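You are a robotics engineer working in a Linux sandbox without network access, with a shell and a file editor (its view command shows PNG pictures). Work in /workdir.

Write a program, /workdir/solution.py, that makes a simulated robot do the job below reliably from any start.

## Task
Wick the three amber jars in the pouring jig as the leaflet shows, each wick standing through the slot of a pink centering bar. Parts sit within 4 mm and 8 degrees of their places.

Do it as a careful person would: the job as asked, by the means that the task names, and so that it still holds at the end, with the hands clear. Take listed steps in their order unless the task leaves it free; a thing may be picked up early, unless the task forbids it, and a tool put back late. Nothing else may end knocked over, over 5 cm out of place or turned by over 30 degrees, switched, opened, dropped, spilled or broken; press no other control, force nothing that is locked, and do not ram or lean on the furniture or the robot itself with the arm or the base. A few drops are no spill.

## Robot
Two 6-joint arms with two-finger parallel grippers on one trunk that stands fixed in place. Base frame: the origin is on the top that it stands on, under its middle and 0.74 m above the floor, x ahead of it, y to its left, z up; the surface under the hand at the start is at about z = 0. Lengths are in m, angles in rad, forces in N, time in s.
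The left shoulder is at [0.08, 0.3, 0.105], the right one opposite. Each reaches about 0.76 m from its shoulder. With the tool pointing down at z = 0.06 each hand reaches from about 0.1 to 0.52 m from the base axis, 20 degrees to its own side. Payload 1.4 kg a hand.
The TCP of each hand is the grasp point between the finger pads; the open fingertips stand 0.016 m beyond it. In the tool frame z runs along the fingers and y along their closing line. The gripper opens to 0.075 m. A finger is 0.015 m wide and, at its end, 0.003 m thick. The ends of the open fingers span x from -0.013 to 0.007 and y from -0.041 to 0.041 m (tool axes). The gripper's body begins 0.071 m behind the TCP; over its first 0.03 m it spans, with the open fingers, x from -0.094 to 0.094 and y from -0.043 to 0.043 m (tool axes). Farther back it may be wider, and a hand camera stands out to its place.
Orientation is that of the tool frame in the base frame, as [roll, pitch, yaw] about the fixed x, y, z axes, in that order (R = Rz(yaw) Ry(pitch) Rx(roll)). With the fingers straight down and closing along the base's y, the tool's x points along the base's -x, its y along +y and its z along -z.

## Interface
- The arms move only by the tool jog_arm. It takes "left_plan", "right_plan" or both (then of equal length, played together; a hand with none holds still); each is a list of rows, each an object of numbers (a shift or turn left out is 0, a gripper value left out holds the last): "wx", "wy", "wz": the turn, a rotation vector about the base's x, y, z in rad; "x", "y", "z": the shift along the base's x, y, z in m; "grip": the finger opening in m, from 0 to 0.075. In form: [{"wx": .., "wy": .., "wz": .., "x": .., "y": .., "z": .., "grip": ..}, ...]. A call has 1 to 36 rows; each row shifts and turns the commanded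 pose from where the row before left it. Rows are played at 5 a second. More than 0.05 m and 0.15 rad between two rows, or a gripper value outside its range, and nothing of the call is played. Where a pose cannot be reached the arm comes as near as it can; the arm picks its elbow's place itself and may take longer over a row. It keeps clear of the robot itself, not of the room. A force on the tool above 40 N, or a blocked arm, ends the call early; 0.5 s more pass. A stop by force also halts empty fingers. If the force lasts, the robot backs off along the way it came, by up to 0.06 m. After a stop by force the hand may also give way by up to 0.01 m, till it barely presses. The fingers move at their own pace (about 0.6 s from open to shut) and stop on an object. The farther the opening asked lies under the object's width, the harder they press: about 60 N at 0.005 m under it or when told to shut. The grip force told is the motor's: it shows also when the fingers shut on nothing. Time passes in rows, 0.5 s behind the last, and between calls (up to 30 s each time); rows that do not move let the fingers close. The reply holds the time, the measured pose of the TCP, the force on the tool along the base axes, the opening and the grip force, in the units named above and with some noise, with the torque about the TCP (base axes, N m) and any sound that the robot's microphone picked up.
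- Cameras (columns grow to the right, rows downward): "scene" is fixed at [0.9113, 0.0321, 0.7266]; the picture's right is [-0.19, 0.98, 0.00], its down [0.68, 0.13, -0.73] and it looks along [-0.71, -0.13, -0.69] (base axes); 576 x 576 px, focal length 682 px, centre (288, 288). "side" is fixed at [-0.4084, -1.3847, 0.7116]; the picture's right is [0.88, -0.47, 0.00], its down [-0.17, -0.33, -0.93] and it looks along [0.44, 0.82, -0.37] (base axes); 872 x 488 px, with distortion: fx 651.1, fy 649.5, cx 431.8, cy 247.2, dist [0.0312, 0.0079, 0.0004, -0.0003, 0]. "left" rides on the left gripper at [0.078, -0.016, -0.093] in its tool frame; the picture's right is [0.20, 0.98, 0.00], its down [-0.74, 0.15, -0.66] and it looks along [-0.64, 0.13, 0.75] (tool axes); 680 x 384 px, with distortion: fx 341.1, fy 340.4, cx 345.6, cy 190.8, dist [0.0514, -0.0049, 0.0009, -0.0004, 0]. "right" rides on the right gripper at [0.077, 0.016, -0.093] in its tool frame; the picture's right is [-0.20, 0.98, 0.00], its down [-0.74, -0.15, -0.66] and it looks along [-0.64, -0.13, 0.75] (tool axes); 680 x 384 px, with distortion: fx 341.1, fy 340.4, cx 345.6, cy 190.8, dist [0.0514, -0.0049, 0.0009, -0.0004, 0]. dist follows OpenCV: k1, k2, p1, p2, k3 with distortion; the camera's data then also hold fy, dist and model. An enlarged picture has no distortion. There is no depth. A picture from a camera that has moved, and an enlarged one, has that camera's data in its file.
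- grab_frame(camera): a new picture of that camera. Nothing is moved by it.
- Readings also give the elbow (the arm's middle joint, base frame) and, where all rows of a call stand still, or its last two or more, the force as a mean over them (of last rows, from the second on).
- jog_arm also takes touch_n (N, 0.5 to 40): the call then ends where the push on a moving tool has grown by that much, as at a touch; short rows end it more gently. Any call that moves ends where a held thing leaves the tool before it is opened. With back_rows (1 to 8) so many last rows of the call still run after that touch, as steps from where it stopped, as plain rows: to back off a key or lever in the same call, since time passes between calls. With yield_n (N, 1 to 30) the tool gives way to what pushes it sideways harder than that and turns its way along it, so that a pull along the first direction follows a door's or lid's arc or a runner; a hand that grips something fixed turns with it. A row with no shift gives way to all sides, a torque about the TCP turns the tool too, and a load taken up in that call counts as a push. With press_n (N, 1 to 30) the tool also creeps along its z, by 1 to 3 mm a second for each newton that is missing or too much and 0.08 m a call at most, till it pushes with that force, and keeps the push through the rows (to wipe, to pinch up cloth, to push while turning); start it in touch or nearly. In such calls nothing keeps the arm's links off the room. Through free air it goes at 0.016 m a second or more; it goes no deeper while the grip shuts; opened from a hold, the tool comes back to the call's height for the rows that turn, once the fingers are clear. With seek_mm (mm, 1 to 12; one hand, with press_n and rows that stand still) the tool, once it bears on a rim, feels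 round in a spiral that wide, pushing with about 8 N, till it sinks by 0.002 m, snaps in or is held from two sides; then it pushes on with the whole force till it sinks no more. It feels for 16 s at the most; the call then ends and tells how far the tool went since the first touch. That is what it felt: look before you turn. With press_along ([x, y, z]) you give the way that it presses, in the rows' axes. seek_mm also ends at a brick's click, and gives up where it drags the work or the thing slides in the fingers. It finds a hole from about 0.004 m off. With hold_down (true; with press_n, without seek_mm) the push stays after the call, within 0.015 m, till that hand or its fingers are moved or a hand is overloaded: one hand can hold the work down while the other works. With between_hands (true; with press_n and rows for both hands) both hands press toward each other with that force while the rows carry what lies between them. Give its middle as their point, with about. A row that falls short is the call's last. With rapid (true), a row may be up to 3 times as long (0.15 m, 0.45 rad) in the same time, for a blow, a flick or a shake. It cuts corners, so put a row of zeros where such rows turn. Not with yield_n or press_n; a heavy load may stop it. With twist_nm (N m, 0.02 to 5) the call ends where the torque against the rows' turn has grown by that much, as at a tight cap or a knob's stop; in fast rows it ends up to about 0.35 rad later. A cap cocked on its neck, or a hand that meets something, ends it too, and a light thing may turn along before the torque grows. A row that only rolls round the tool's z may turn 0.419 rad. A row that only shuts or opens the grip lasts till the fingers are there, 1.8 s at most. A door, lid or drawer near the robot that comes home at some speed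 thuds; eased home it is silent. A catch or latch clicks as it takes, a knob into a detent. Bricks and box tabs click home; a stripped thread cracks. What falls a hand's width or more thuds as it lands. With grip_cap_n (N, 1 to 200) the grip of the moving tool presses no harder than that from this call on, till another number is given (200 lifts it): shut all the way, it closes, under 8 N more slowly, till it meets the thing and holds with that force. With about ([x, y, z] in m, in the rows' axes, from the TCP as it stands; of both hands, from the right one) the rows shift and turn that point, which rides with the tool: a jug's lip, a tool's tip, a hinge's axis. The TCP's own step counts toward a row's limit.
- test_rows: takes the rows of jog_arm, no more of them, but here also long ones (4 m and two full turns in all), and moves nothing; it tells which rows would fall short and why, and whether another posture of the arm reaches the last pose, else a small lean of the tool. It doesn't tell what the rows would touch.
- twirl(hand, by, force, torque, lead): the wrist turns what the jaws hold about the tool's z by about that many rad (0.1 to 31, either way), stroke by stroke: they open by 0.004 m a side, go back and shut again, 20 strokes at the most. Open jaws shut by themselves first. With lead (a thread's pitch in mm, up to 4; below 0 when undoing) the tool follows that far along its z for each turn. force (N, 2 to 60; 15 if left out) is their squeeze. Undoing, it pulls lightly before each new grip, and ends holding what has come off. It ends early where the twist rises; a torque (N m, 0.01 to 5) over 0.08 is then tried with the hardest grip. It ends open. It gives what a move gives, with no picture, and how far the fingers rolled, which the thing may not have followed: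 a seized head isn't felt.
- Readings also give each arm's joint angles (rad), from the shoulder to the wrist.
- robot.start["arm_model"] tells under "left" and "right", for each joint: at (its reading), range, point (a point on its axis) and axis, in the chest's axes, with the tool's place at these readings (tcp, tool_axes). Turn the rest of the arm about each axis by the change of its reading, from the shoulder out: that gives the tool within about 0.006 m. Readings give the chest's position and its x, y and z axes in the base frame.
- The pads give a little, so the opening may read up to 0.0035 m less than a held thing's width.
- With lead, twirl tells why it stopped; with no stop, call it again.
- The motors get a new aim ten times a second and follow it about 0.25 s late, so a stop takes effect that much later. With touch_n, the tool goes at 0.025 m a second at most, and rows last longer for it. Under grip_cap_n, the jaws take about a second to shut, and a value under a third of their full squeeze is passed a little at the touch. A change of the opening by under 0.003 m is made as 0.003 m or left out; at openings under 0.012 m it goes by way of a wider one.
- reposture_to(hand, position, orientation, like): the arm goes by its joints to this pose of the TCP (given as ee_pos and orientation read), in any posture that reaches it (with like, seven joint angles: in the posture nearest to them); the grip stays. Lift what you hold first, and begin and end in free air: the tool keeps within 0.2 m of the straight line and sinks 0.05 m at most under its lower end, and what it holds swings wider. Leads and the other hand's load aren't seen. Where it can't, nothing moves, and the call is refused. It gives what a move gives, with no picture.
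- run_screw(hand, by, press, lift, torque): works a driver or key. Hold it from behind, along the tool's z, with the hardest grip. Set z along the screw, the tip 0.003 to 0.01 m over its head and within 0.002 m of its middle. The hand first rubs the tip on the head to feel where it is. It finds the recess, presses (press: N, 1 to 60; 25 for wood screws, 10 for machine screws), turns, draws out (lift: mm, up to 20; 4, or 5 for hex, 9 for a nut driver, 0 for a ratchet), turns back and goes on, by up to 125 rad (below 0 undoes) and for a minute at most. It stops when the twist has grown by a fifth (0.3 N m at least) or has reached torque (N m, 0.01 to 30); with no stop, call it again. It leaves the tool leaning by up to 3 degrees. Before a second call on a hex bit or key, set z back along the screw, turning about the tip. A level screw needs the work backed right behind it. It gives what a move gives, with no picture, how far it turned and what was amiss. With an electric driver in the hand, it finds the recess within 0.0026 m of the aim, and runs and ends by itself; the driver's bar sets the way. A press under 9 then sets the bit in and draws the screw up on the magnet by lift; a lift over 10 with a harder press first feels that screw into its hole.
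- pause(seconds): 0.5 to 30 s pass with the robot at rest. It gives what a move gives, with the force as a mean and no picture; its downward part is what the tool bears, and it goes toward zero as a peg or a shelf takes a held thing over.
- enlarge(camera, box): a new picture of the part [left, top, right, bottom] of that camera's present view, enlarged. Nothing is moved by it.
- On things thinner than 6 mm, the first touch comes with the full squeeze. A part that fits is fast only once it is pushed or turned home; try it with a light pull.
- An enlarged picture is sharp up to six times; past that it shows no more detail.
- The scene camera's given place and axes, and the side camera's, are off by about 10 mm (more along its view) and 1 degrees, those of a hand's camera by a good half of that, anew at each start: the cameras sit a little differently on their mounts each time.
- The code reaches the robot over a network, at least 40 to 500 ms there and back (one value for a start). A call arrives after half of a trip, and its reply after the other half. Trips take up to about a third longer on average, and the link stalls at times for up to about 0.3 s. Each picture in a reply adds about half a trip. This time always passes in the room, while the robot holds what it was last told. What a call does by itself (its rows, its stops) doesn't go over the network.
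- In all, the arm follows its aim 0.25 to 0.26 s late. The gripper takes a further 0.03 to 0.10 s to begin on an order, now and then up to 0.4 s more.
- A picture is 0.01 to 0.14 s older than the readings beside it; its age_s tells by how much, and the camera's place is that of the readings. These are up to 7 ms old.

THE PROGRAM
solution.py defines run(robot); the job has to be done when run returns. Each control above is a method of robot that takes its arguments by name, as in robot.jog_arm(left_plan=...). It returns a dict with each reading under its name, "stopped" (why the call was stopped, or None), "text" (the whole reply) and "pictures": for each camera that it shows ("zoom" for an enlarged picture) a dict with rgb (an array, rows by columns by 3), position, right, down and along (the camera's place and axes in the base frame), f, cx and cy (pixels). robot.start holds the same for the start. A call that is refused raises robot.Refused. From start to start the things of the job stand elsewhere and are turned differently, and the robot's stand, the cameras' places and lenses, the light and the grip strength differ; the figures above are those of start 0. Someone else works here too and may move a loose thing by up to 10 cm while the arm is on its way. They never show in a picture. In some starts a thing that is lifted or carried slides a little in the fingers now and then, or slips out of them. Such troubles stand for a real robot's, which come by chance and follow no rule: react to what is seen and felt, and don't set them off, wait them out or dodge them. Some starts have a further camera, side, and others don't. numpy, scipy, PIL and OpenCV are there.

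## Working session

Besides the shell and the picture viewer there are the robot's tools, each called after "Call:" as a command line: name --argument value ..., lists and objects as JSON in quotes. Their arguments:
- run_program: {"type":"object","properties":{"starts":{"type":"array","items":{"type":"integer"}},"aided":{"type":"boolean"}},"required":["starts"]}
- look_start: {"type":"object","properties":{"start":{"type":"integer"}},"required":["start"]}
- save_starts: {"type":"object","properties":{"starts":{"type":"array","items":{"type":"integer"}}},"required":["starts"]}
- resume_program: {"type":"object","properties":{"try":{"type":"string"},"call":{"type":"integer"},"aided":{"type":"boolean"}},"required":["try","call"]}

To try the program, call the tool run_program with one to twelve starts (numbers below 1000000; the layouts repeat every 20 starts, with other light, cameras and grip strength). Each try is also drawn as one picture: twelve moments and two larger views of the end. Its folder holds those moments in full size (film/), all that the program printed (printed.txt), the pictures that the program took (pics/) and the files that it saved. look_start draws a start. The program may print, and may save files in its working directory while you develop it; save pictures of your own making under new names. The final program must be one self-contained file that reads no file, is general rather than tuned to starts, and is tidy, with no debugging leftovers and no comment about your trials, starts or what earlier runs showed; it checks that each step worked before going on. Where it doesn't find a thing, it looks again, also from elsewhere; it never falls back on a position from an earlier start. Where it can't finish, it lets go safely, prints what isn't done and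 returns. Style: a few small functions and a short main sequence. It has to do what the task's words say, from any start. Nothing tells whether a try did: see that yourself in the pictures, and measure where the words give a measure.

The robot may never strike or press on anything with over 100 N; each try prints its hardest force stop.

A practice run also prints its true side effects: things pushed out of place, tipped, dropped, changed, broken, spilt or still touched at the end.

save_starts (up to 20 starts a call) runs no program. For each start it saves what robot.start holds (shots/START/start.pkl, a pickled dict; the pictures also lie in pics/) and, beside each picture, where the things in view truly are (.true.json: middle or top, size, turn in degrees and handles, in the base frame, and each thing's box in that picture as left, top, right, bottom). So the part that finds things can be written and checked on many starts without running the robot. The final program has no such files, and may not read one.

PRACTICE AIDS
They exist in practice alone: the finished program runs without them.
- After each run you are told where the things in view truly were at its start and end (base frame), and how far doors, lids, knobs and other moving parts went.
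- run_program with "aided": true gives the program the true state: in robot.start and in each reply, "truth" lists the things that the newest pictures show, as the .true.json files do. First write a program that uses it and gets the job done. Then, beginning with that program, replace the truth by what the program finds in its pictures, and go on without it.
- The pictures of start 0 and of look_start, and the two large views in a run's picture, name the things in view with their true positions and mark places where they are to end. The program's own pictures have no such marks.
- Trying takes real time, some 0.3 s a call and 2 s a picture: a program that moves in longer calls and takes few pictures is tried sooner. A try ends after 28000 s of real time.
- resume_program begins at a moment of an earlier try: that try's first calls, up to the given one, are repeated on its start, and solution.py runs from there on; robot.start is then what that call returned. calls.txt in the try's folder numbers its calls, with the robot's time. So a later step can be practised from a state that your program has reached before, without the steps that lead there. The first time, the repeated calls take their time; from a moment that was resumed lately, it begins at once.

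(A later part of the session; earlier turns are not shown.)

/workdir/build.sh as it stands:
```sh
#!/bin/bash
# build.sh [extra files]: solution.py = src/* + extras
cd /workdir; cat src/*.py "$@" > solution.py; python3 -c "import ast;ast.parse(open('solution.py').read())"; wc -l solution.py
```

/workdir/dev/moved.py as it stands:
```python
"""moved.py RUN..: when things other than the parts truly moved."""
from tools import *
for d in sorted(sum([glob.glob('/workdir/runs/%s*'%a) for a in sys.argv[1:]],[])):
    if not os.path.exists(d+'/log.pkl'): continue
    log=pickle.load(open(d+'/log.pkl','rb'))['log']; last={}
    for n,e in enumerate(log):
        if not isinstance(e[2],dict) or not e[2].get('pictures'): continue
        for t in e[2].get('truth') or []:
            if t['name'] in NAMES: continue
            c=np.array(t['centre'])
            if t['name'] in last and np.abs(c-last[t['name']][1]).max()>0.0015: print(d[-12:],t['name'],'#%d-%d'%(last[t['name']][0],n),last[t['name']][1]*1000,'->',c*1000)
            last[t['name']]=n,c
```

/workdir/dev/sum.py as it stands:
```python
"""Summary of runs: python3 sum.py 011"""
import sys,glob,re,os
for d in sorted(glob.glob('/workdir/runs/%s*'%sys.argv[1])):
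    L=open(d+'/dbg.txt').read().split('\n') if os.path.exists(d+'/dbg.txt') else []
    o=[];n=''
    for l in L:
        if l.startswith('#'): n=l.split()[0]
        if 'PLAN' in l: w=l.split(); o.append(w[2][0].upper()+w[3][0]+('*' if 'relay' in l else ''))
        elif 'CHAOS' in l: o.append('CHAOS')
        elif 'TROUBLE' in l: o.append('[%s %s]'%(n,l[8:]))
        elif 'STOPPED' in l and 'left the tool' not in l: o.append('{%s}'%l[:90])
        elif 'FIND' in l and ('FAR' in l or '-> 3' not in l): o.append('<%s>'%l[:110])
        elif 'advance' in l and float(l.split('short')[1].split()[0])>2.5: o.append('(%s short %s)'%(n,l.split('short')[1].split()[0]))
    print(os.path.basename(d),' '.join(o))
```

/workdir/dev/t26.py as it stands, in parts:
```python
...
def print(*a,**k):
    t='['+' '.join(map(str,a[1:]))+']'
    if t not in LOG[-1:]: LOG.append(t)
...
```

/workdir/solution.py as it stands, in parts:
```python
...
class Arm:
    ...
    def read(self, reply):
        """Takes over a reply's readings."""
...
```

Call:
run_program --starts '[21,22,24,27,33,37,40,63]' --aided true

```text
start 21: the program ran to its end; ended at 744 s after 704 calls; force stops 0; side effects: none; picture: runs/025_start21/film.png
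truly, at the start (base frame, m): amber jar middle [0.313, 0.177, 0.042], turned 3.0 degrees; wooden wick middle [0.395, -0.035, 0.058], turned -82.0 degrees; centering bar middle [0.19, -0.126, 0.011], turned -145.0 degrees; amber jar middle [0.449, 0.036, 0.042], turned -156.0 degrees; wooden wick middle [0.395, -0.095, 0.058], turned -100.0 degrees; centering bar middle [0.193, -0.331, 0.012], turned -43.0 degrees; amber jar middle [0.471, -0.124, 0.042], turned -139.0 degrees; wooden wick middle [0.395, -0.155, 0.058], turned -87.0 degrees; centering bar middle [0.44, -0.224, 0.02], turned -2.0 degrees; yellow tea towel middle [0.363, -0.492, 0.008], its own corners [[0.211, -0.447, 0.001], [0.213, -0.578, 0.001], [0.258, -0.537, 0.006], [0.424, -0.384, 0.001]], 35% lying open; wicking board middle [0.355, -0.07, 0.01], turned -90.0 degrees; pouring jig middle [0.28, -0.07, 0.023], turned -90.0 degrees; leaflet middle [0.63, -0.086, 0.133], turned -92.0 degrees; orange t-shirt middle [0.131, 0.628, 0.032], its own corners (two of the hem, then the upper outer ends) [[0.135, 0.549, 0.001], [0.127, 0.621, 0.001], [0.229, 0.677, 0.001], [0.054, 0.573, 0.001]], the middle of its top edge [0.153, 0.712, 0.005], 20% lying open
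truly, at the end (base frame, m): amber jar middle [0.28, 0.017, 0.048], turned -28.0 degrees; wooden wick middle [0.28, 0.018, 0.069], turned -89.0 degrees; centering bar middle [0.28, -0.159, 0.081], turned -90.0 degrees; amber jar middle [0.28, -0.071, 0.048], turned -159.0 degrees; wooden wick middle [0.279, -0.158, 0.069], turned -90.0 degrees; centering bar middle [0.281, 0.017, 0.081], turned 90.0 degrees; amber jar middle [0.28, -0.159, 0.048], turned -115.0 degrees; wooden wick middle [0.28, -0.07, 0.069], turned -90.0 degrees; centering bar middle [0.28, -0.071, 0.081], turned 89.0 degrees; yellow tea towel middle [0.363, -0.492, 0.008], its own corners [[0.211, -0.447, 0.001], [0.213, -0.578, 0.001], [0.258, -0.537, 0.006], [0.424, -0.384, 0.001]], 35% lying open; wicking board middle [0.355, -0.07, 0.01], turned -90.0 degrees; leaflet middle [0.63, -0.086, 0.133], turned -92.0 degrees; pouring jig middle [0.28, -0.07, 0.023], turned -90.0 degrees
All jars are in place.
All wicks are in place.
All bars are in place.
cpu 125 s, calls 704, pictures 219

start 22: the program ran to its end; ended at 612 s after 588 calls; force stops 0; side effects: none; picture: runs/025_start22/film.png
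truly, at the start (base frame, m): amber jar middle [0.285, 0.18, 0.042], turned -90.0 degrees; wooden wick middle [0.395, 0.015, 0.058], turned -82.0 degrees; centering bar middle [0.252, -0.304, 0.008], turned 0.0 degrees; amber jar middle [0.391, 0.121, 0.042], turned 41.0 degrees; wooden wick middle [0.395, -0.045, 0.058], turned -100.0 degrees; centering bar middle [0.242, -0.223, 0.02], turned 106.0 degrees; amber jar middle [0.476, 0.134, 0.042], turned -1.0 degrees; wooden wick middle [0.395, -0.105, 0.058], turned -87.0 degrees; centering bar middle [0.478, -0.242, 0.02], turned 62.0 degrees; yellow tea towel middle [0.363, -0.442, 0.008], its own corners [[0.211, -0.397, 0.001], [0.213, -0.528, 0.001], [0.258, -0.487, 0.006], [0.424, -0.334, 0.001]], 35% lying open; wicking board middle [0.355, -0.02, 0.01], turned -90.0 degrees; pouring jig middle [0.28, -0.02, 0.023], turned -90.0 degrees; leaflet middle [0.628, -0.031, 0.133], turned -89.0 degrees
truly, at the end (base frame, m): amber jar middle [0.281, -0.021, 0.048], turned -122.0 degrees; wooden wick middle [0.279, 0.068, 0.069], turned -89.0 degrees; centering bar middle [0.28, -0.108, 0.081], turned 90.0 degrees; amber jar middle [0.28, 0.067, 0.048], turned 22.0 degrees; wooden wick middle [0.281, -0.02, 0.069], turned -89.0 degrees; centering bar middle [0.281, -0.021, 0.081], turned 90.0 degrees; amber jar middle [0.28, -0.109, 0.048], turned -59.0 degrees; wooden wick middle [0.281, -0.107, 0.069], turned -90.0 degrees; centering bar middle [0.28, 0.067, 0.081], turned 90.0 degrees; yellow tea towel middle [0.363, -0.442, 0.008], its own corners [[0.211, -0.397, 0.001], [0.213, -0.528, 0.001], [0.258, -0.487, 0.006], [0.424, -0.334, 0.001]], 35% lying open; wicking board middle [0.355, -0.02, 0.01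], turned -90.0 degrees; leaflet middle [0.628, -0.031, 0.133], turned -89.0 degrees; pouring jig middle [0.28, -0.02, 0.023], turned -90.0 degrees
All jars are in place.
All wicks are in place.
All bars are in place.
cpu 104 s, calls 588, pictures 195

start 24: the program ran to its end; ended at 632 s after 639 calls; force stops 0; side effects: none; picture: runs/025_start24/film.png
truly, at the start (base frame, m): amber jar middle [0.338, 0.248, 0.042], turned 26.0 degrees; wooden wick middle [0.395, 0.065, 0.058], turned -82.0 degrees; centering bar middle [0.314, -0.213, 0.02], turned -158.0 degrees; amber jar middle [0.452, 0.184, 0.042], turned -140.0 degrees; wooden wick middle [0.395, 0.005, 0.058], turned -100.0 degrees; centering bar middle [0.201, -0.173, 0.015], turned -65.0 degrees; amber jar middle [0.483, 0.101, 0.042], turned -95.0 degrees; wooden wick middle [0.395, -0.055, 0.058], turned -87.0 degrees; centering bar middle [0.472, -0.227, 0.018], turned 68.0 degrees; yellow tea towel middle [0.363, -0.392, 0.008], its own corners [[0.211, -0.347, 0.001], [0.213, -0.478, 0.001], [0.258, -0.437, 0.006], [0.424, -0.284, 0.001]], 35% lying open; wicking board middle [0.355, 0.03, 0.01], turned -90.0 degrees; pouring jig middle [0.28, 0.03, 0.023], turned -90.0 degrees; leaflet middle [0.634, 0.02, 0.133], turned -89.0 degrees
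truly, at the end (base frame, m): amber jar middle [0.28, 0.117, 0.048], turned -8.0 degrees; wooden wick middle [0.28, 0.118, 0.069], turned -90.0 degrees; centering bar middle [0.281, 0.029, 0.081], turned -90.0 degrees; amber jar middle [0.28, 0.029, 0.048], turned -174.0 degrees; wooden wick middle [0.28, 0.03, 0.069], turned -89.0 degrees; centering bar middle [0.281, -0.059, 0.081], turned -90.0 degrees; amber jar middle [0.28, -0.059, 0.048], turned -122.0 degrees; wooden wick middle [0.28, -0.059, 0.069], turned -90.0 degrees; centering bar middle [0.28, 0.117, 0.081], turned 90.0 degrees; yellow tea towel middle [0.363, -0.392, 0.008], its own corners [[0.211, -0.347, 0.001], [0.213, -0.478, 0.001], [0.258, -0.437, 0.006], [0.424, -0.284, 0.001]], 35% lying open; wicking board middle [0.355, 0.03, 0.01], turned -90.0 degrees; leaflet middle [0.634, 0.02, 0.133], turned -89.0 degrees; pouring jig middle [0.28, 0.03, 0.023], turned -90.0 degrees
Trouble: a bar is not where it was
All jars are in place.
All wicks are in place.
All bars are in place.
cpu 120 s, calls 639, pictures 235

start 27: the program ran to its end; ended at 770 s after 683 calls; force stops 0; side effects: none; picture: runs/025_start27/film.png
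truly, at the start (base frame, m): amber jar middle [0.309, 0.304, 0.036], turned 78.0 degrees; wooden wick middle [0.395, 0.065, 0.058], turned -82.0 degrees; centering bar middle [0.338, -0.234, 0.016], turned 60.0 degrees; amber jar middle [0.474, -0.056, 0.042], turned -143.0 degrees; wooden wick middle [0.395, 0.005, 0.058], turned -100.0 degrees; centering bar middle [0.191, -0.033, 0.012], turned -94.0 degrees; amber jar middle [0.472, 0.176, 0.042], turned -180.0 degrees; wooden wick middle [0.395, -0.055, 0.058], turned -87.0 degrees; centering bar middle [0.476, -0.2, 0.02], turned 105.0 degrees; yellow tea towel middle [0.363, -0.392, 0.008], its own corners [[0.211, -0.347, 0.001], [0.213, -0.478, 0.001], [0.258, -0.437, 0.006], [0.424, -0.284, 0.001]], 35% lying open; wicking board middle [0.355, 0.03, 0.01], turned -90.0 degrees; pouring jig middle [0.28, 0.03, 0.023], turned -90.0 degrees; leaflet middle [0.632, 0.006, 0.133], turned -91.0 degrees
truly, at the end (base frame, m): amber jar middle [0.28, 0.029, 0.048], turned 16.0 degrees; wooden wick middle [0.28, 0.118, 0.069], turned -89.0 degrees; centering bar middle [0.281, 0.029, 0.081], turned 90.0 degrees; amber jar middle [0.279, -0.058, 0.048], turned -130.0 degrees; wooden wick middle [0.28, 0.03, 0.069], turned -90.0 degrees; centering bar middle [0.28, 0.117, 0.081], turned -90.0 degrees; amber jar middle [0.28, 0.117, 0.048], turned 142.0 degrees; wooden wick middle [0.279, -0.058, 0.069], turned -89.0 degrees; centering bar middle [0.279, -0.058, 0.081], turned -88.0 degrees; yellow tea towel middle [0.363, -0.392, 0.008], its own corners [[0.211, -0.347, 0.001], [0.213, -0.478, 0.001], [0.258, -0.437, 0.006], [0.424, -0.284, 0.001]], 35% lying open; wicking board middle [0.355, 0.03, 0.01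], turned -90.0 degrees; leaflet middle [0.632, 0.006, 0.133], turned -91.0 degrees; pouring jig middle [0.28, 0.03, 0.023], turned -90.0 degrees
All jars are in place.
All wicks are in place.
All bars are in place.
cpu 134 s, calls 683, pictures 218

start 33: the program ran to its end; ended at 683 s after 607 calls; force stops 0; side effects: none; picture: runs/025_start33/film.png
truly, at the start (base frame, m): amber jar middle [0.283, 0.272, 0.042], turned -66.0 degrees; wooden wick middle [0.395, 0.065, 0.058], turned -82.0 degrees; centering bar middle [0.267, -0.229, 0.017], turned 84.0 degrees; amber jar middle [0.385, 0.23, 0.042], turned -90.0 degrees; wooden wick middle [0.395, 0.005, 0.058], turned -100.0 degrees; centering bar middle [0.329, -0.192, 0.02], turned 90.0 degrees; amber jar middle [0.462, 0.194, 0.042], turned -14.0 degrees; wooden wick middle [0.395, -0.055, 0.058], turned -87.0 degrees; centering bar middle [0.46, -0.015, 0.02], turned -9.0 degrees; yellow tea towel middle [0.363, -0.392, 0.008], its own corners [[0.211, -0.347, 0.001], [0.213, -0.478, 0.001], [0.258, -0.437, 0.006], [0.424, -0.284, 0.001]], 35% lying open; wicking board middle [0.355, 0.03, 0.01], turned -90.0 degrees; pouring jig middle [0.28, 0.03, 0.023], turned -90.0 degrees; leaflet middle [0.633, 0.035, 0.133], turned -89.0 degrees
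truly, at the end (base frame, m): amber jar middle [0.28, -0.059, 0.048], turned -114.0 degrees; wooden wick middle [0.28, 0.119, 0.069], turned -91.0 degrees; centering bar middle [0.281, -0.059, 0.081], turned 90.0 degrees; amber jar middle [0.28, 0.119, 0.048], turned -112.0 degrees; wooden wick middle [0.28, 0.031, 0.069], turned -87.0 degrees; centering bar middle [0.279, 0.03, 0.081], turned 93.0 degrees; amber jar middle [0.279, 0.03, 0.048], turned -51.0 degrees; wooden wick middle [0.28, -0.058, 0.069], turned -91.0 degrees; centering bar middle [0.28, 0.119, 0.081], turned -90.0 degrees; yellow tea towel middle [0.363, -0.392, 0.008], its own corners [[0.211, -0.347, 0.001], [0.213, -0.478, 0.001], [0.258, -0.437, 0.006], [0.424, -0.284, 0.001]], 35% lying open; wicking board middle [0.355, 0.03, 0.01], turned -90.0 degrees; leaflet middle [0.633, 0.035, 0.133], turned -89.0 degrees; pouring jig middle [0.28, 0.03, 0.023], turned -90.0 degrees
All jars are in place.
All wicks are in place.
All bars are in place.
cpu 107 s, calls 607, pictures 217

start 37: the program ran to its end; ended at 658 s after 643 calls; force stops 0; side effects: none; picture: runs/025_start37/film.png
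truly, at the start (base frame, m): amber jar middle [0.326, 0.328, 0.03], turned -133.0 degrees; wooden wick middle [0.395, 0.065, 0.058], turned -82.0 degrees; centering bar middle [0.196, -0.218, 0.015], turned 167.0 degrees; amber jar middle [0.424, 0.2, 0.042], turned -13.0 degrees; wooden wick middle [0.395, 0.005, 0.058], turned -100.0 degrees; centering bar middle [0.19, -0.155, 0.011], turned 164.0 degrees; amber jar middle [0.476, 0.02, 0.042], turned 62.0 degrees; wooden wick middle [0.395, -0.055, 0.058], turned -87.0 degrees; centering bar middle [0.372, -0.217, 0.02], turned 42.0 degrees; yellow tea towel middle [0.363, -0.392, 0.008], its own corners [[0.211, -0.347, 0.001], [0.213, -0.478, 0.001], [0.258, -0.437, 0.006], [0.424, -0.284, 0.001]], 35% lying open; wicking board middle [0.355, 0.03, 0.01], turned -90.0 degrees; pouring jig middle [0.28, 0.03, 0.023], turned -90.0 degrees; leaflet middle [0.625, 0.03, 0.133], turned -90.0 degrees
truly, at the end (base frame, m): amber jar middle [0.28, 0.029, 0.048], turned 178.0 degrees; wooden wick middle [0.28, 0.118, 0.069], turned -90.0 degrees; centering bar middle [0.278, -0.058, 0.081], turned -89.0 degrees; amber jar middle [0.28, 0.119, 0.048], turned -53.0 degrees; wooden wick middle [0.28, 0.03, 0.069], turned -90.0 degrees; centering bar middle [0.28, 0.119, 0.081], turned 90.0 degrees; amber jar middle [0.279, -0.058, 0.048], turned 88.0 degrees; wooden wick middle [0.279, -0.057, 0.069], turned -89.0 degrees; centering bar middle [0.28, 0.029, 0.081], turned 90.0 degrees; yellow tea towel middle [0.363, -0.392, 0.008], its own corners [[0.211, -0.347, 0.001], [0.213, -0.478, 0.001], [0.258, -0.437, 0.006], [0.424, -0.284, 0.001]], 35% lying open; wicking board middle [0.355, 0.03, 0.01], turned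 -90.0 degrees; leaflet middle [0.625, 0.03, 0.133], turned -90.0 degrees; pouring jig middle [0.28, 0.03, 0.023], turned -90.0 degrees
All jars are in place.
All wicks are in place.
All bars are in place.
cpu 102 s, calls 643, pictures 193

start 40: the program ran to its end; ended at 717 s after 653 calls; force stops 0; side effects: none; picture: runs/025_start40/film.png
truly, at the start (base frame, m): amber jar middle [0.291, 0.152, 0.042], turned -158.0 degrees; wooden wick middle [0.395, -0.035, 0.058], turned -82.0 degrees; centering bar middle [0.224, -0.346, 0.012], turned -9.0 degrees; amber jar middle [0.385, 0.13, 0.042], turned -90.0 degrees; wooden wick middle [0.395, -0.095, 0.058], turned -100.0 degrees; centering bar middle [0.331, -0.295, 0.02], turned -88.0 degrees; amber jar middle [0.405, 0.04, 0.042], turned -90.0 degrees; wooden wick middle [0.395, -0.155, 0.058], turned -87.0 degrees; centering bar middle [0.462, -0.291, 0.02], turned -27.0 degrees; yellow tea towel middle [0.363, -0.492, 0.008], its own corners [[0.211, -0.447, 0.001], [0.213, -0.578, 0.001], [0.258, -0.537, 0.006], [0.424, -0.384, 0.001]], 35% lying open; wicking board middle [0.355, -0.07, 0.01], turned -90.0 degrees; pouring jig middle [0.28, -0.07, 0.023], turned -90.0 degrees; leaflet middle [0.636, -0.065, 0.133], turned -91.0 degrees
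truly, at the end (base frame, m): amber jar middle [0.28, 0.017, 0.048], turned -174.0 degrees; wooden wick middle [0.282, 0.018, 0.069], turned -90.0 degrees; centering bar middle [0.281, 0.017, 0.081], turned 90.0 degrees; amber jar middle [0.28, -0.071, 0.048], turned -124.0 degrees; wooden wick middle [0.28, -0.07, 0.069], turned -90.0 degrees; centering bar middle [0.281, -0.159, 0.081], turned -90.0 degrees; amber jar middle [0.28, -0.159, 0.048], turned -109.0 degrees; wooden wick middle [0.281, -0.158, 0.069], turned -90.0 degrees; centering bar middle [0.28, -0.071, 0.081], turned 90.0 degrees; yellow tea towel middle [0.363, -0.492, 0.008], its own corners [[0.211, -0.447, 0.001], [0.213, -0.578, 0.001], [0.258, -0.537, 0.006], [0.424, -0.384, 0.001]], 35% lying open; wicking board middle [0.355, -0.07, 0.01], turned -90.0 degrees; pouring jig middle [0.28, -0.07, 0.023], turned -90.0 degrees; leaflet middle [0.636, -0.065, 0.133], turned -91.0 degrees
All jars are in place.
All wicks are in place.
All bars are in place.
cpu 129 s, calls 653, pictures 222

start 63: the program ran to its end; ended at 980 s after 641 calls; force stops 0; side effects: none; picture: runs/025_start63/film.png
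truly, at the start (base frame, m): amber jar middle [0.135, 0.008, 0.03], turned 134.0 degrees; wooden wick middle [0.345, 0.015, 0.058], turned -82.0 degrees; centering bar middle [0.266, -0.24, 0.02], turned -179.0 degrees; amber jar middle [0.332, 0.092, 0.042], turned 72.0 degrees; wooden wick middle [0.345, -0.045, 0.058], turned -100.0 degrees; centering bar middle [0.147, -0.169, 0.008], turned 83.0 degrees; amber jar middle [0.428, -0.056, 0.042], turned -100.0 degrees; wooden wick middle [0.345, -0.105, 0.058], turned -87.0 degrees; centering bar middle [0.409, -0.23, 0.02], turned -99.0 degrees; yellow tea towel middle [0.313, -0.442, 0.008], its own corners [[0.161, -0.397, 0.001], [0.163, -0.528, 0.001], [0.208, -0.487, 0.006], [0.374, -0.334, 0.001]], 35% lying open; wicking board middle [0.305, -0.02, 0.01], turned -90.0 degrees; leaflet middle [0.58, -0.034, 0.133], turned -91.0 degrees; pouring jig middle [0.23, -0.02, 0.023], turned -90.0 degrees
truly, at the end (base frame, m): amber jar middle [0.23, -0.109, 0.048], turned 97.0 degrees; wooden wick middle [0.229, 0.068, 0.069], turned -91.0 degrees; centering bar middle [0.231, -0.109, 0.081], turned -90.0 degrees; amber jar middle [0.23, 0.069, 0.048], turned 77.0 degrees; wooden wick middle [0.23, -0.02, 0.069], turned -90.0 degrees; centering bar middle [0.23, 0.069, 0.081], turned 90.0 degrees; amber jar middle [0.23, -0.021, 0.048], turned -40.0 degrees; wooden wick middle [0.23, -0.108, 0.069], turned -89.0 degrees; centering bar middle [0.23, -0.021, 0.081], turned -90.0 degrees; yellow tea towel middle [0.313, -0.442, 0.008], its own corners [[0.161, -0.397, 0.001], [0.163, -0.528, 0.001], [0.208, -0.487, 0.006], [0.374, -0.334, 0.001]], 35% lying open; wicking board middle [0.305, -0.02, 0.01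], turned -90.0 degrees; leaflet middle [0.58, -0.034, 0.133], turned -91.0 degrees; pouring jig middle [0.23, -0.02, 0.023], turned -90.0 degrees
Trouble: a bar is not where it was
All jars are in place.
All wicks are in place.
All bars are in place.
cpu 154 s, calls 641, pictures 222
```

```bash
cd /workdir/dev; cp -r ../src /tmp/src_025; python3 sum.py 025; python3 moved.py 025; cd ..; for s in 24 63; do grep -B9 -A6 "TROUBLE" runs/025_start$s/dbg.txt | sed 's/look hand \[[^]]*\]//' | cut -c1-170; echo; done
```

```text
025_start21 Lj Rj Rj Rw Rw Rw Rb Rb Rb* Rb
025_start22 Lj Lj Lj Rw Lw Rw Rb Rb Rb
025_start24 Lj Lj Lj Lw Rw Lw Rb Rb [#458 a bar is not where it was] Rb Rb (#577 short 2.9)
025_start27 Lj Lj Rj Lw Rw Lw Rb (#396 short 2.9) Rb Rb* Rb
025_start33 Lj Lj Lj Lw Rw Lw Rb Rb (#462 short 2.6) Lb
025_start37 Lj Lj Rj Lw Rw Lw Rb Lb Rb
025_start40 Lj Lj Rj Rw Rw Rw Rb Rb Rb* Rb (#598 short 3.1)
025_start63 <#35 FIND jar 0 -> 2 err(0.3 -0.2 -0.1 t0/0 z42) err(0.4 -0.1 0.3 t1/0 z42)> Lj Rj Rj Rw Rw Lw Rb [#394 a bar is not where it was] Rb Rb Lb* Lb
#444 #445   advance short 0.6 [0.6 -0.5 -0.0|-0.3 0.1 0.2]
#446   grip 35.0 -> 35.2 [0.2 -0.1 -0.3|0.4 0.5 -0.2]
#448    | bar 0.81 err(-0.1 0.5 0.3 y-0 t0/0 z81) d[0.1 -0.5 0.4|0.3 0.1 -0.1]
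#453   grip 75.0 -> 75.0 [0.0 -0.8 -0.1|0.0 -0.3 -0.3]
#454   fix True [0.1 0.2 -0.1|0.1 -0.0 -0.1]
#454 PLAN right bar [ 331. -217.   20.] -> [294. 114.  81.]  g6 cost 3.5
#455   grip 44.1 -> 44.0 [-0.7 0.1 0.4|-0.1 -0.0 -0.0]
#457   fix True [-1.0 -1.2 0.0|-0.0 -0.1 0.1]
#458    | bar 0.06 FAR(320 -209 19) d[7.0 1.4 -1.0|0.7 -1.8 15.9]
TROUBLE a bar is not where it was
#462   fix True [-0.0 -0.1 0.0|0.0 -0.0 0.0]
#463   fix True [0.2 -0.0 0.4|0.0 0.0 0.0]
#465   grip 75.0 -> 75.0 [-0.2 0.6 0.6|-0.6 -0.2 -0.0]
#466   fix True [-0.0 0.1 0.2|-0.0 -0.0 -0.1]
#469 FIND bar 2 -> 3 err(-0.1 -0.0 -0.4 y0 t0/0 z20)
#469 PLAN right bar [ 400. -149.   20.] -> [295.  26.  81.]  g6 cost 3.3

#364 #381   advance short -0.1 [-0.0 -0.3 0.1|-0.1 -0.0 0.1]
#382   grip 12.8 -> 12.6 [0.9 -0.2 -0.0|-0.1 0.0 0.1]
#384    | wick 0.69 err(0.3 -0.6 0.1 y2 t0/0 z69) d[0.4 0.2 0.2|0.1 -0.2 0.0]
#389   grip 75.0 -> 74.8 [-1.6 -0.3 0.8|0.1 -0.2 0.2]
#390   fix True [0.5 -0.3 0.5|-0.0 -0.0 0.1]
#390 PLAN right bar [ 274. -243.   20.] -> [239. -23.  81.]  g4 cost 1.9
#391   grip 42.0 -> 41.8 [0.0 -0.0 -0.1|0.0 -0.0 0.0]
#393   fix True [-1.0 0.0 -0.1|-0.0 -0.1 0.1]
#394    | bar 0.19 FAR(267 -234 21) d[0.9 5.7 0.3|-0.3 -0.1 -1.5]
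TROUBLE a bar is not where it was
#398   fix True [0.1 -0.1 0.3|0.0 -0.1 0.0]
#399   fix True [0.0 0.0 0.1|0.0 0.0 0.0]
#401   grip 75.0 -> 74.8 [0.3 -0.3 0.4|0.0 -0.1 -0.0]
#402   fix True [-0.0 0.3 0.5|-0.0 -0.0 -0.1]
#405 FIND bar 2 -> 3 err(0.2 0.3 0.3 y-0 t0/0 z20)
#405 PLAN right bar [ 325. -238.   20.] -> [ 239. -111.   81.]  g4 cost 1.7
```

```bash
cd /workdir; ./build.sh; python3 - <<'EOF'
import ast,collections,re
src=open('/workdir/solution.py').read(); t=ast.parse(src)
names=collections.Counter(re.findall(r'[A-Za-z_]\w*',src))
defs=set()
for n in ast.walk(t):
    if isinstance(n,(ast.FunctionDef,ast.ClassDef)): defs.add(n.name)
    elif isinstance(n,ast.Name) and isinstance(n.ctx,ast.Store): defs.add(n.id)
    elif isinstance(n,ast.Attribute) and isinstance(n.ctx,ast.Store): defs.add(n.attr)
    elif isinstance(n,ast.alias): defs.add(n.asname or n.name)
print('used once:',[d for d in defs if names[d]<2])
fs=[(n.end_lineno-n.lineno+1,n.name) for n in ast.walk(t) if isinstance(n,ast.FunctionDef)]
print(len(fs),sorted(fs)[-8:])
for n in ast.walk(t):
    if isinstance(n,ast.FunctionDef):
        loads={m.id for m in ast.walk(n) if isinstance(m,ast.Name) and isinstance(m.ctx,ast.Load)}
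        un=[a.arg for a in n.args.args if a.arg not in loads and a.arg!='self']+[m.id for m in ast.walk(n) if isinstance(m,ast.Name) and isinstance(m.ctx,ast.Store) and m.id not in loads and m.id!='_']
        if un: print(n.name,'unused',un)
print([ (n.name,n.end_lineno-n.lineno) for n in ast.walk(t) if isinstance(n,ast.FunctionDef) and not ast.get_docstring(n) and n.end_lineno-n.lineno>3])
EOF
grep -n "#" solution.py | grep -v "\-\-\-\-\-\-"; grep -n "print(\|open(\|truth" solution.py; sed -n '/^# -* handling/,$p' solution.py
```

```text
1640 solution.py
used once: []
155 [(21, 'travel'), (23, 'find'), (23, 'line_up'), (24, 'scan'), (25, 'fix'), (27, '__init__'), (28, 'refine'), (28, 'search')]
[('run', 4), ('__init__', 17), ('__init__', 9), ('__init__', 26), ('__init__', 5), ('__init__', 5), ('__init__', 6), ('__init__', 5), ('__init__', 8)]
449:ERROR_SIZES = np.r_[[2.5 * DEG] * 6,                          # joint zeros
450:                    0.02, 0.02, 0.008, [1 * DEG] * 3,         # the arm's foot
451:                    [0.7 * DEG] * 6,                          # sag per N m
452:                    [0.7 * MM] * 3, [0.2 * DEG] * 3,          # the tool
453:                    [0.5 * MM] * 3, [0.12 * DEG] * 3]         # the rest, which holds near one posture only
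1480:def is_open(arm, jar):
1513:        thing.local, thing.sure = thing.T @ turned((0 if is_open(arm, thing) else 180, 0, 0)), True
1615:        print('Trouble:', trouble)
1633:        print(f'Not done: {left} of the 3 {kind.name}s not in place.' if left else f'All {kind.name}s are in place.')
# ---------------------------------------------------------------- handling

TIPPING = [pose(np.array((x, 0, z)) * MM) @ turned((0, tilt, 0))
           for x, z, tilt in ((2, 11, -7), (2, 5.2, -7), (-3, 5.2, -7), (-3, 0, 0), (0, 0, 0))]


def sight(cell, arm, thing, mm):
    """Measures a resting thing anew. Where it was given up before and found again, a fainter fit will do."""
    thing.loosen(mm)
    if cell.look(arm, [thing])[0] < (FAINT if cell.doubts(thing) else CLEAR):
        cell.forget(thing)
        raise Trouble(f'a {thing.kind.name} is not where it was')


def approach(cell, move):
    """Brings the open fingers over the part, and looks whether all still lies where it did."""
    arm, thing = move.arm, move.thing
    cell.make_way(arm, [thing.T @ move.take.T, move.goal @ move.grasp.T])
    arm.grip(move.take.gap)
    arm.travel(backed(thing.T @ move.take.T), 0.13)
    views = [cell.refresh(arm), *cell.overview()]
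    for other in [other for other in cell.things if absent(other, views, cell.solids())]:
        if absent(other, cell.close_views([other]), cell.solids()):
            cell.forget(other)
            raise Trouble(f'a {other.kind.name} has been moved')
    sight(cell, arm, thing, 4)
    arm.settle(backed(thing.T @ move.take.T, BACK - 0.008), 1.5 * MM)
    sight(cell, arm, thing, 2)


def let_go(arm, gap):
    """Opens the fingers and draws them back."""
    if arm.load:
        arm.load.loosen(2)
        arm.load = None
    arm.grip(min(OPEN, gap))
    arm.step(backed(arm.hand.T, 0.012))
    arm.step(arm.reachable(backed(arm.hand.T, BACK - 0.012)), 0.012)


def pick(cell, move):
    """Grips the part and lifts it clear of what it stood on or in."""
    arm, thing, grasp = move.arm, move.thing, move.grasp
    holders = [place for place in cell.places(thing.kind) if thing in cell.at(place)]
    rise = max([0.01] + [(place - thing.T)[2, 3] + thing.kind.entry + HOVER for place in holders])
    if arm.advance(thing.T @ move.take.T, 0.008) < 0.004:
        arm.grip(0)
    if not arm.holds(grasp):
        let_go(arm, move.take.gap)
        cell.forget(thing)
        raise Trouble(f'the fingers did not get a {thing.kind.name}')
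    arm.load, thing.grasp = thing, grasp
    thing.grip(arm, inv(grasp.T), 3)
    arm.step(arm.reachable(shifted(arm.hand.T, rise * Z)))


def line_up(cell, move):
    """Holds the part just over its goal, a bar over the wick's tip; returns that pose."""
    arm, thing, unclear = move.arm, move.thing, []
    things = [thing] + (cell.at(move.goal) if move.entry else [])
    over = shifted(move.goal, (move.entry + HOVER) * Z)
    arm.travel(shifted(over, 0.003 * Z) @ inv(thing.local))
    cell.refresh(arm)
    for mm in (3, 1.5, 1, 1):
        thing.grip(arm, thing.local, mm)
        for below in things[1:]:
            below.loosen(4 if below in unclear else 1)
        unclear = [other for other, score in zip(things, cell.look(arm, things)) if score < FAINT]
        if thing in unclear:
            raise Trouble(f'the {thing.kind.name} does not sit in the fingers as it was gripped')
        for wick in set(things[1:]) & set(cell.all(WICKS)):
            over[:2, 3] = apply(wick.T, 0.046 * Z)[:2]
        if mm < 3 and not unclear and norm((over - thing.T)[:2, 3]) < 1.2 * MM:
            break
        arm.settle(over @ inv(thing.local))
    if unclear:
        cell.forget(unclear[0])
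        raise Trouble(f'a {unclear[0].kind.name} does not show in its place')
    return over


def way_down(move, over):
    """The part's poses down to the goal. A bar is threaded on the wick, then tipped into the jar one end first."""
    if move.thing.kind is BARS and move.entry:
        return [shifted(over, -0.02 * Z), *(move.goal @ TIPPING)]
    return [move.goal]


def is_open(arm, jar):
    """Feels with the shut fingertips whether a standing jar is open at the top."""
    above = pose(jar.T[:3, 3] + 0.058 * Z, tool_down(arm.bearing(jar.T[:3, 3]), 10 * DEG))
    arm.travel(above)
    arm.grip(0.004)
    short = arm.advance(shifted(above, -0.026 * Z))
    arm.step(above)
    return short < 0.005


def lower(cell, move):
    """Brings the part down to its goal; where it is held up, backs out and lines it up again."""
    arm, thing = move.arm, move.thing
    for slack in (1.6 * MM, 2 * MM, 4 * MM) if move.entry else (6 * MM,) * 2:
        way, mark = way_down(move, line_up(cell, move)), len(arm.trail)
        if all(arm.advance(T @ inv(thing.local), 0.004) < 0.006 for T in way) and (thing.T - move.goal)[2, 3] < slack:
            return
        arm.retrace(mark)
    raise Trouble(f'the {thing.kind.name} does not go down')


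def put(cell, move):
    """Sets the part down, lets go of it and looks how it stands. A bar's slot has drawn its wick to the middle."""
    arm, thing = move.arm, move.thing
    lower(cell, move)
    let_go(arm, move.grasp.width + RELEASE)
    if not move.entry:
        thing.local = thing.kind.resting(thing.kind.settled(thing.T[:3, :3]), thing.T[:3, 3], cell.ground)
    thing.level, thing.seatings = True, thing.seatings + bool(move.entry)
    sight(cell, arm, thing, 1.5 if move.entry else 7)
    for wick in set(cell.at(move.goal)) & set(cell.all(WICKS)) if thing.kind is BARS and move.entry else []:
        wick.local = shifted(move.goal, (WICKS.seat - BARS.seat) * Z)
    if thing.upright and not thing.sure:
        thing.local, thing.sure = thing.T @ turned((0 if is_open(arm, thing) else 180, 0, 0)), True
    cell.park(arm)


def unload(cell):
    """Sets down whatever a hand still holds: on a free spot or, with no way there, right below."""
    for arm in [arm for arm in cell.arms if arm.load]:
        thing = arm.load
        goal = setting_down(cell, arm, thing, thing.grasp)[1]
        try:
            arm.travel(shifted(goal, 0.02 * Z) @ inv(thing.local))
        except Trouble:
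            if not arm.load:
                raise
            cell.shunned.append(arm.hand.T)
            goal = thing.kind.resting(thing.T[:3, :3], thing.T[:3, 3], cell.ground)
        arm.advance(goal @ inv(thing.local))
        let_go(arm, thing.grasp.width + RELEASE)
        cell.forget(thing)


# ---------------------------------------------------------------- the job

def misfit(thing, place):
    """How far a thing is from a place, as a share of what is allowed."""
    off = inv(place) @ thing.T
    turn = 0 if thing.kind is JARS else np.arcsin(min(1, abs(off[1, 0])))
    return max(norm(off[:3, 3] * (1, 1, 1.3)) / 0.004, max(np.arccos(np.clip(off[2, 2], -1, 1)), turn) / (8 * DEG))


def seated(thing, place):
    """Whether it is well within what is allowed; once it has been set in again, less to spare will do."""
    return misfit(thing, place) < 0.6 + 0.15 * np.clip(thing.seatings, 1, 3)


def pending(cell, kind):
    """The things of a kind that are not in a place, and the places that lack one."""
    things, places = cell.all(kind), cell.places(kind)
    return ([thing for thing in things if not any(seated(thing, place) for place in places)],
            [place for place in places if not any(seated(thing, place) for thing in things)])


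def take_stock(cell, near):
    """Looks for the things that are not accounted for: near where they were given up, then all over the table."""
    views = [cell.refresh(arm) for arm in cell.arms] if near else []
    for arm in cell.arms if cell.surveys else []:
        views += cell.park(arm)
    if near:
        around = cell.doubted[-1] * (X + Y) + np.array(ring(0.11, 0.01, 8) + ring(0.09, 0.09, 8))
        views += cell.overview() + cell.zooms(around)
        spots = SPOTS[norm(SPOTS[:, None, :2] - np.array(cell.doubted)[-3:, :2], axis=2).min(1) < 0.13]
        find_all(cell, views, spots)
    if len(cell.things) < 9:
        find_all(cell, views + cell.survey(), SPOTS)


def inspect(cell):
    """Measures everything once more, with the hands clear."""
    for arm in cell.arms:
        cell.park(arm)
    for place in cell.places(JARS):
        things = cell.at(place)
        for thing in things:
            thing.loosen(2 if thing.kind is WICKS else 1)
        for thing, score in zip(things, cell.look(cell.arms[0], things)):
            if score < CLEAR:
                cell.forget(thing)
                raise Trouble(f'a {thing.kind.name} does not show in its place')


def next_kind(cell):
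    return next((kind for kind in KINDS if pending(cell, kind)[1]), None)


def proceed(cell, failures):
    """Makes the next move of the job, from what is seen now: jars first, then wicks, then bars."""
    unload(cell)
    if len(cell.things) < 9 and (failures or cell.surveys < 3):
        take_stock(cell, near=bool(cell.doubted) and failures < 3)
    kind = next_kind(cell)
    if kind:
        move = plan(cell, kind, *pending(cell, kind))
        approach(cell, move)
        pick(cell, move)
        put(cell, move)
    if not next_kind(cell):
        inspect(cell)


def withdraw(cell):
    """Leaves the hands empty and clear of the work."""
    unload(cell)
    for arm in cell.arms:
        cell.park(arm)


def attempt(step, cell, *arguments):
    """Runs a step and tells whether it went through; the pose that it failed at is shunned from then on."""
    try:
        step(cell, *arguments)
        return True
    except (Trouble, cell.robot.Refused) as trouble:
        print('Trouble:', trouble)
        cell.shunned.append(cell.aim)
        return False


def work(cell):
    """Goes on till the job is done or too many moves in a row have failed."""
    failures = 0
    for _ in range(50):
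        failures = 0 if attempt(proceed, cell, failures) else failures + 1
        if failures > 7 or not failures and not next_kind(cell):
            break
    any(attempt(withdraw, cell) for _ in range(3))


def report(cell):
    for kind in KINDS:
        left = len(pending(cell, kind)[1]) if cell.jig else 3
        print(f'Not done: {left} of the 3 {kind.name}s not in place.' if left else f'All {kind.name}s are in place.')


def run(robot):
    cell = Cell(robot)
    if attempt(Cell.start, cell):
        work(cell)
    report(cell)grep: warning: stray \ before -
grep: warning: stray \ before -
grep: warning: stray \ before -
grep: warning: stray \ before -
grep: warning: stray \ before -
```

```bash
cd /workdir && wc -l solution.py && head -50 solution.py && grep -n "open(\|truth\|pickle\|imwrite" solution.py | head; ls
```

```text
1640 solution.py
"""Wicks three jars: jars into the jig's pockets, a wick into each jar, a centering bar over each wick.

The jig, as the cameras show it, fixes the frame, and each arm's errors are learnt from pictures of it.
Things are found by their colour and measured by fitting their edges: before a grip, in the hand, and in place.
A step that does not work out raises Trouble; the job then goes on from what a new look shows.
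"""
import itertools
from collections import defaultdict, namedtuple

import cv2
import numpy as np
from numpy.linalg import inv, norm
from scipy.spatial import ConvexHull
from scipy.spatial.transform import Rotation

MM, DEG = 0.001, np.pi / 180
X, Y, Z = np.eye(3)


# ---------------------------------------------------------------- poses

def rot(vector):
    return cv2.Rodrigues(np.array(vector, float))[0]


def rotvec(R):
    return Rotation.from_matrix(R[:3, :3]).as_rotvec()


def pose(place=(0, 0, 0), R=np.eye(3)):
    T = np.eye(4)
    T[:3, :3], T[:3, 3] = R, place
    return T


def from_twist(twist):
    return pose(twist[:3], rot(twist[3:]))


def to_twist(T):
    return np.r_[T[:3, 3], rotvec(T)]


def apply(T, points):
    return np.asarray(points) @ T[:3, :3].T + T[:3, 3]


def shifted(T, shift):
    return pose(T[:3, 3] + shift, T[:3, :3])

1480:def is_open(arm, jar):
1513:        thing.local, thing.sure = thing.T @ turned((0 if is_open(arm, thing) else 180, 0, 0)), True
build.sh
dev
pics
runs
shots
solution.py
src
start0
view
```

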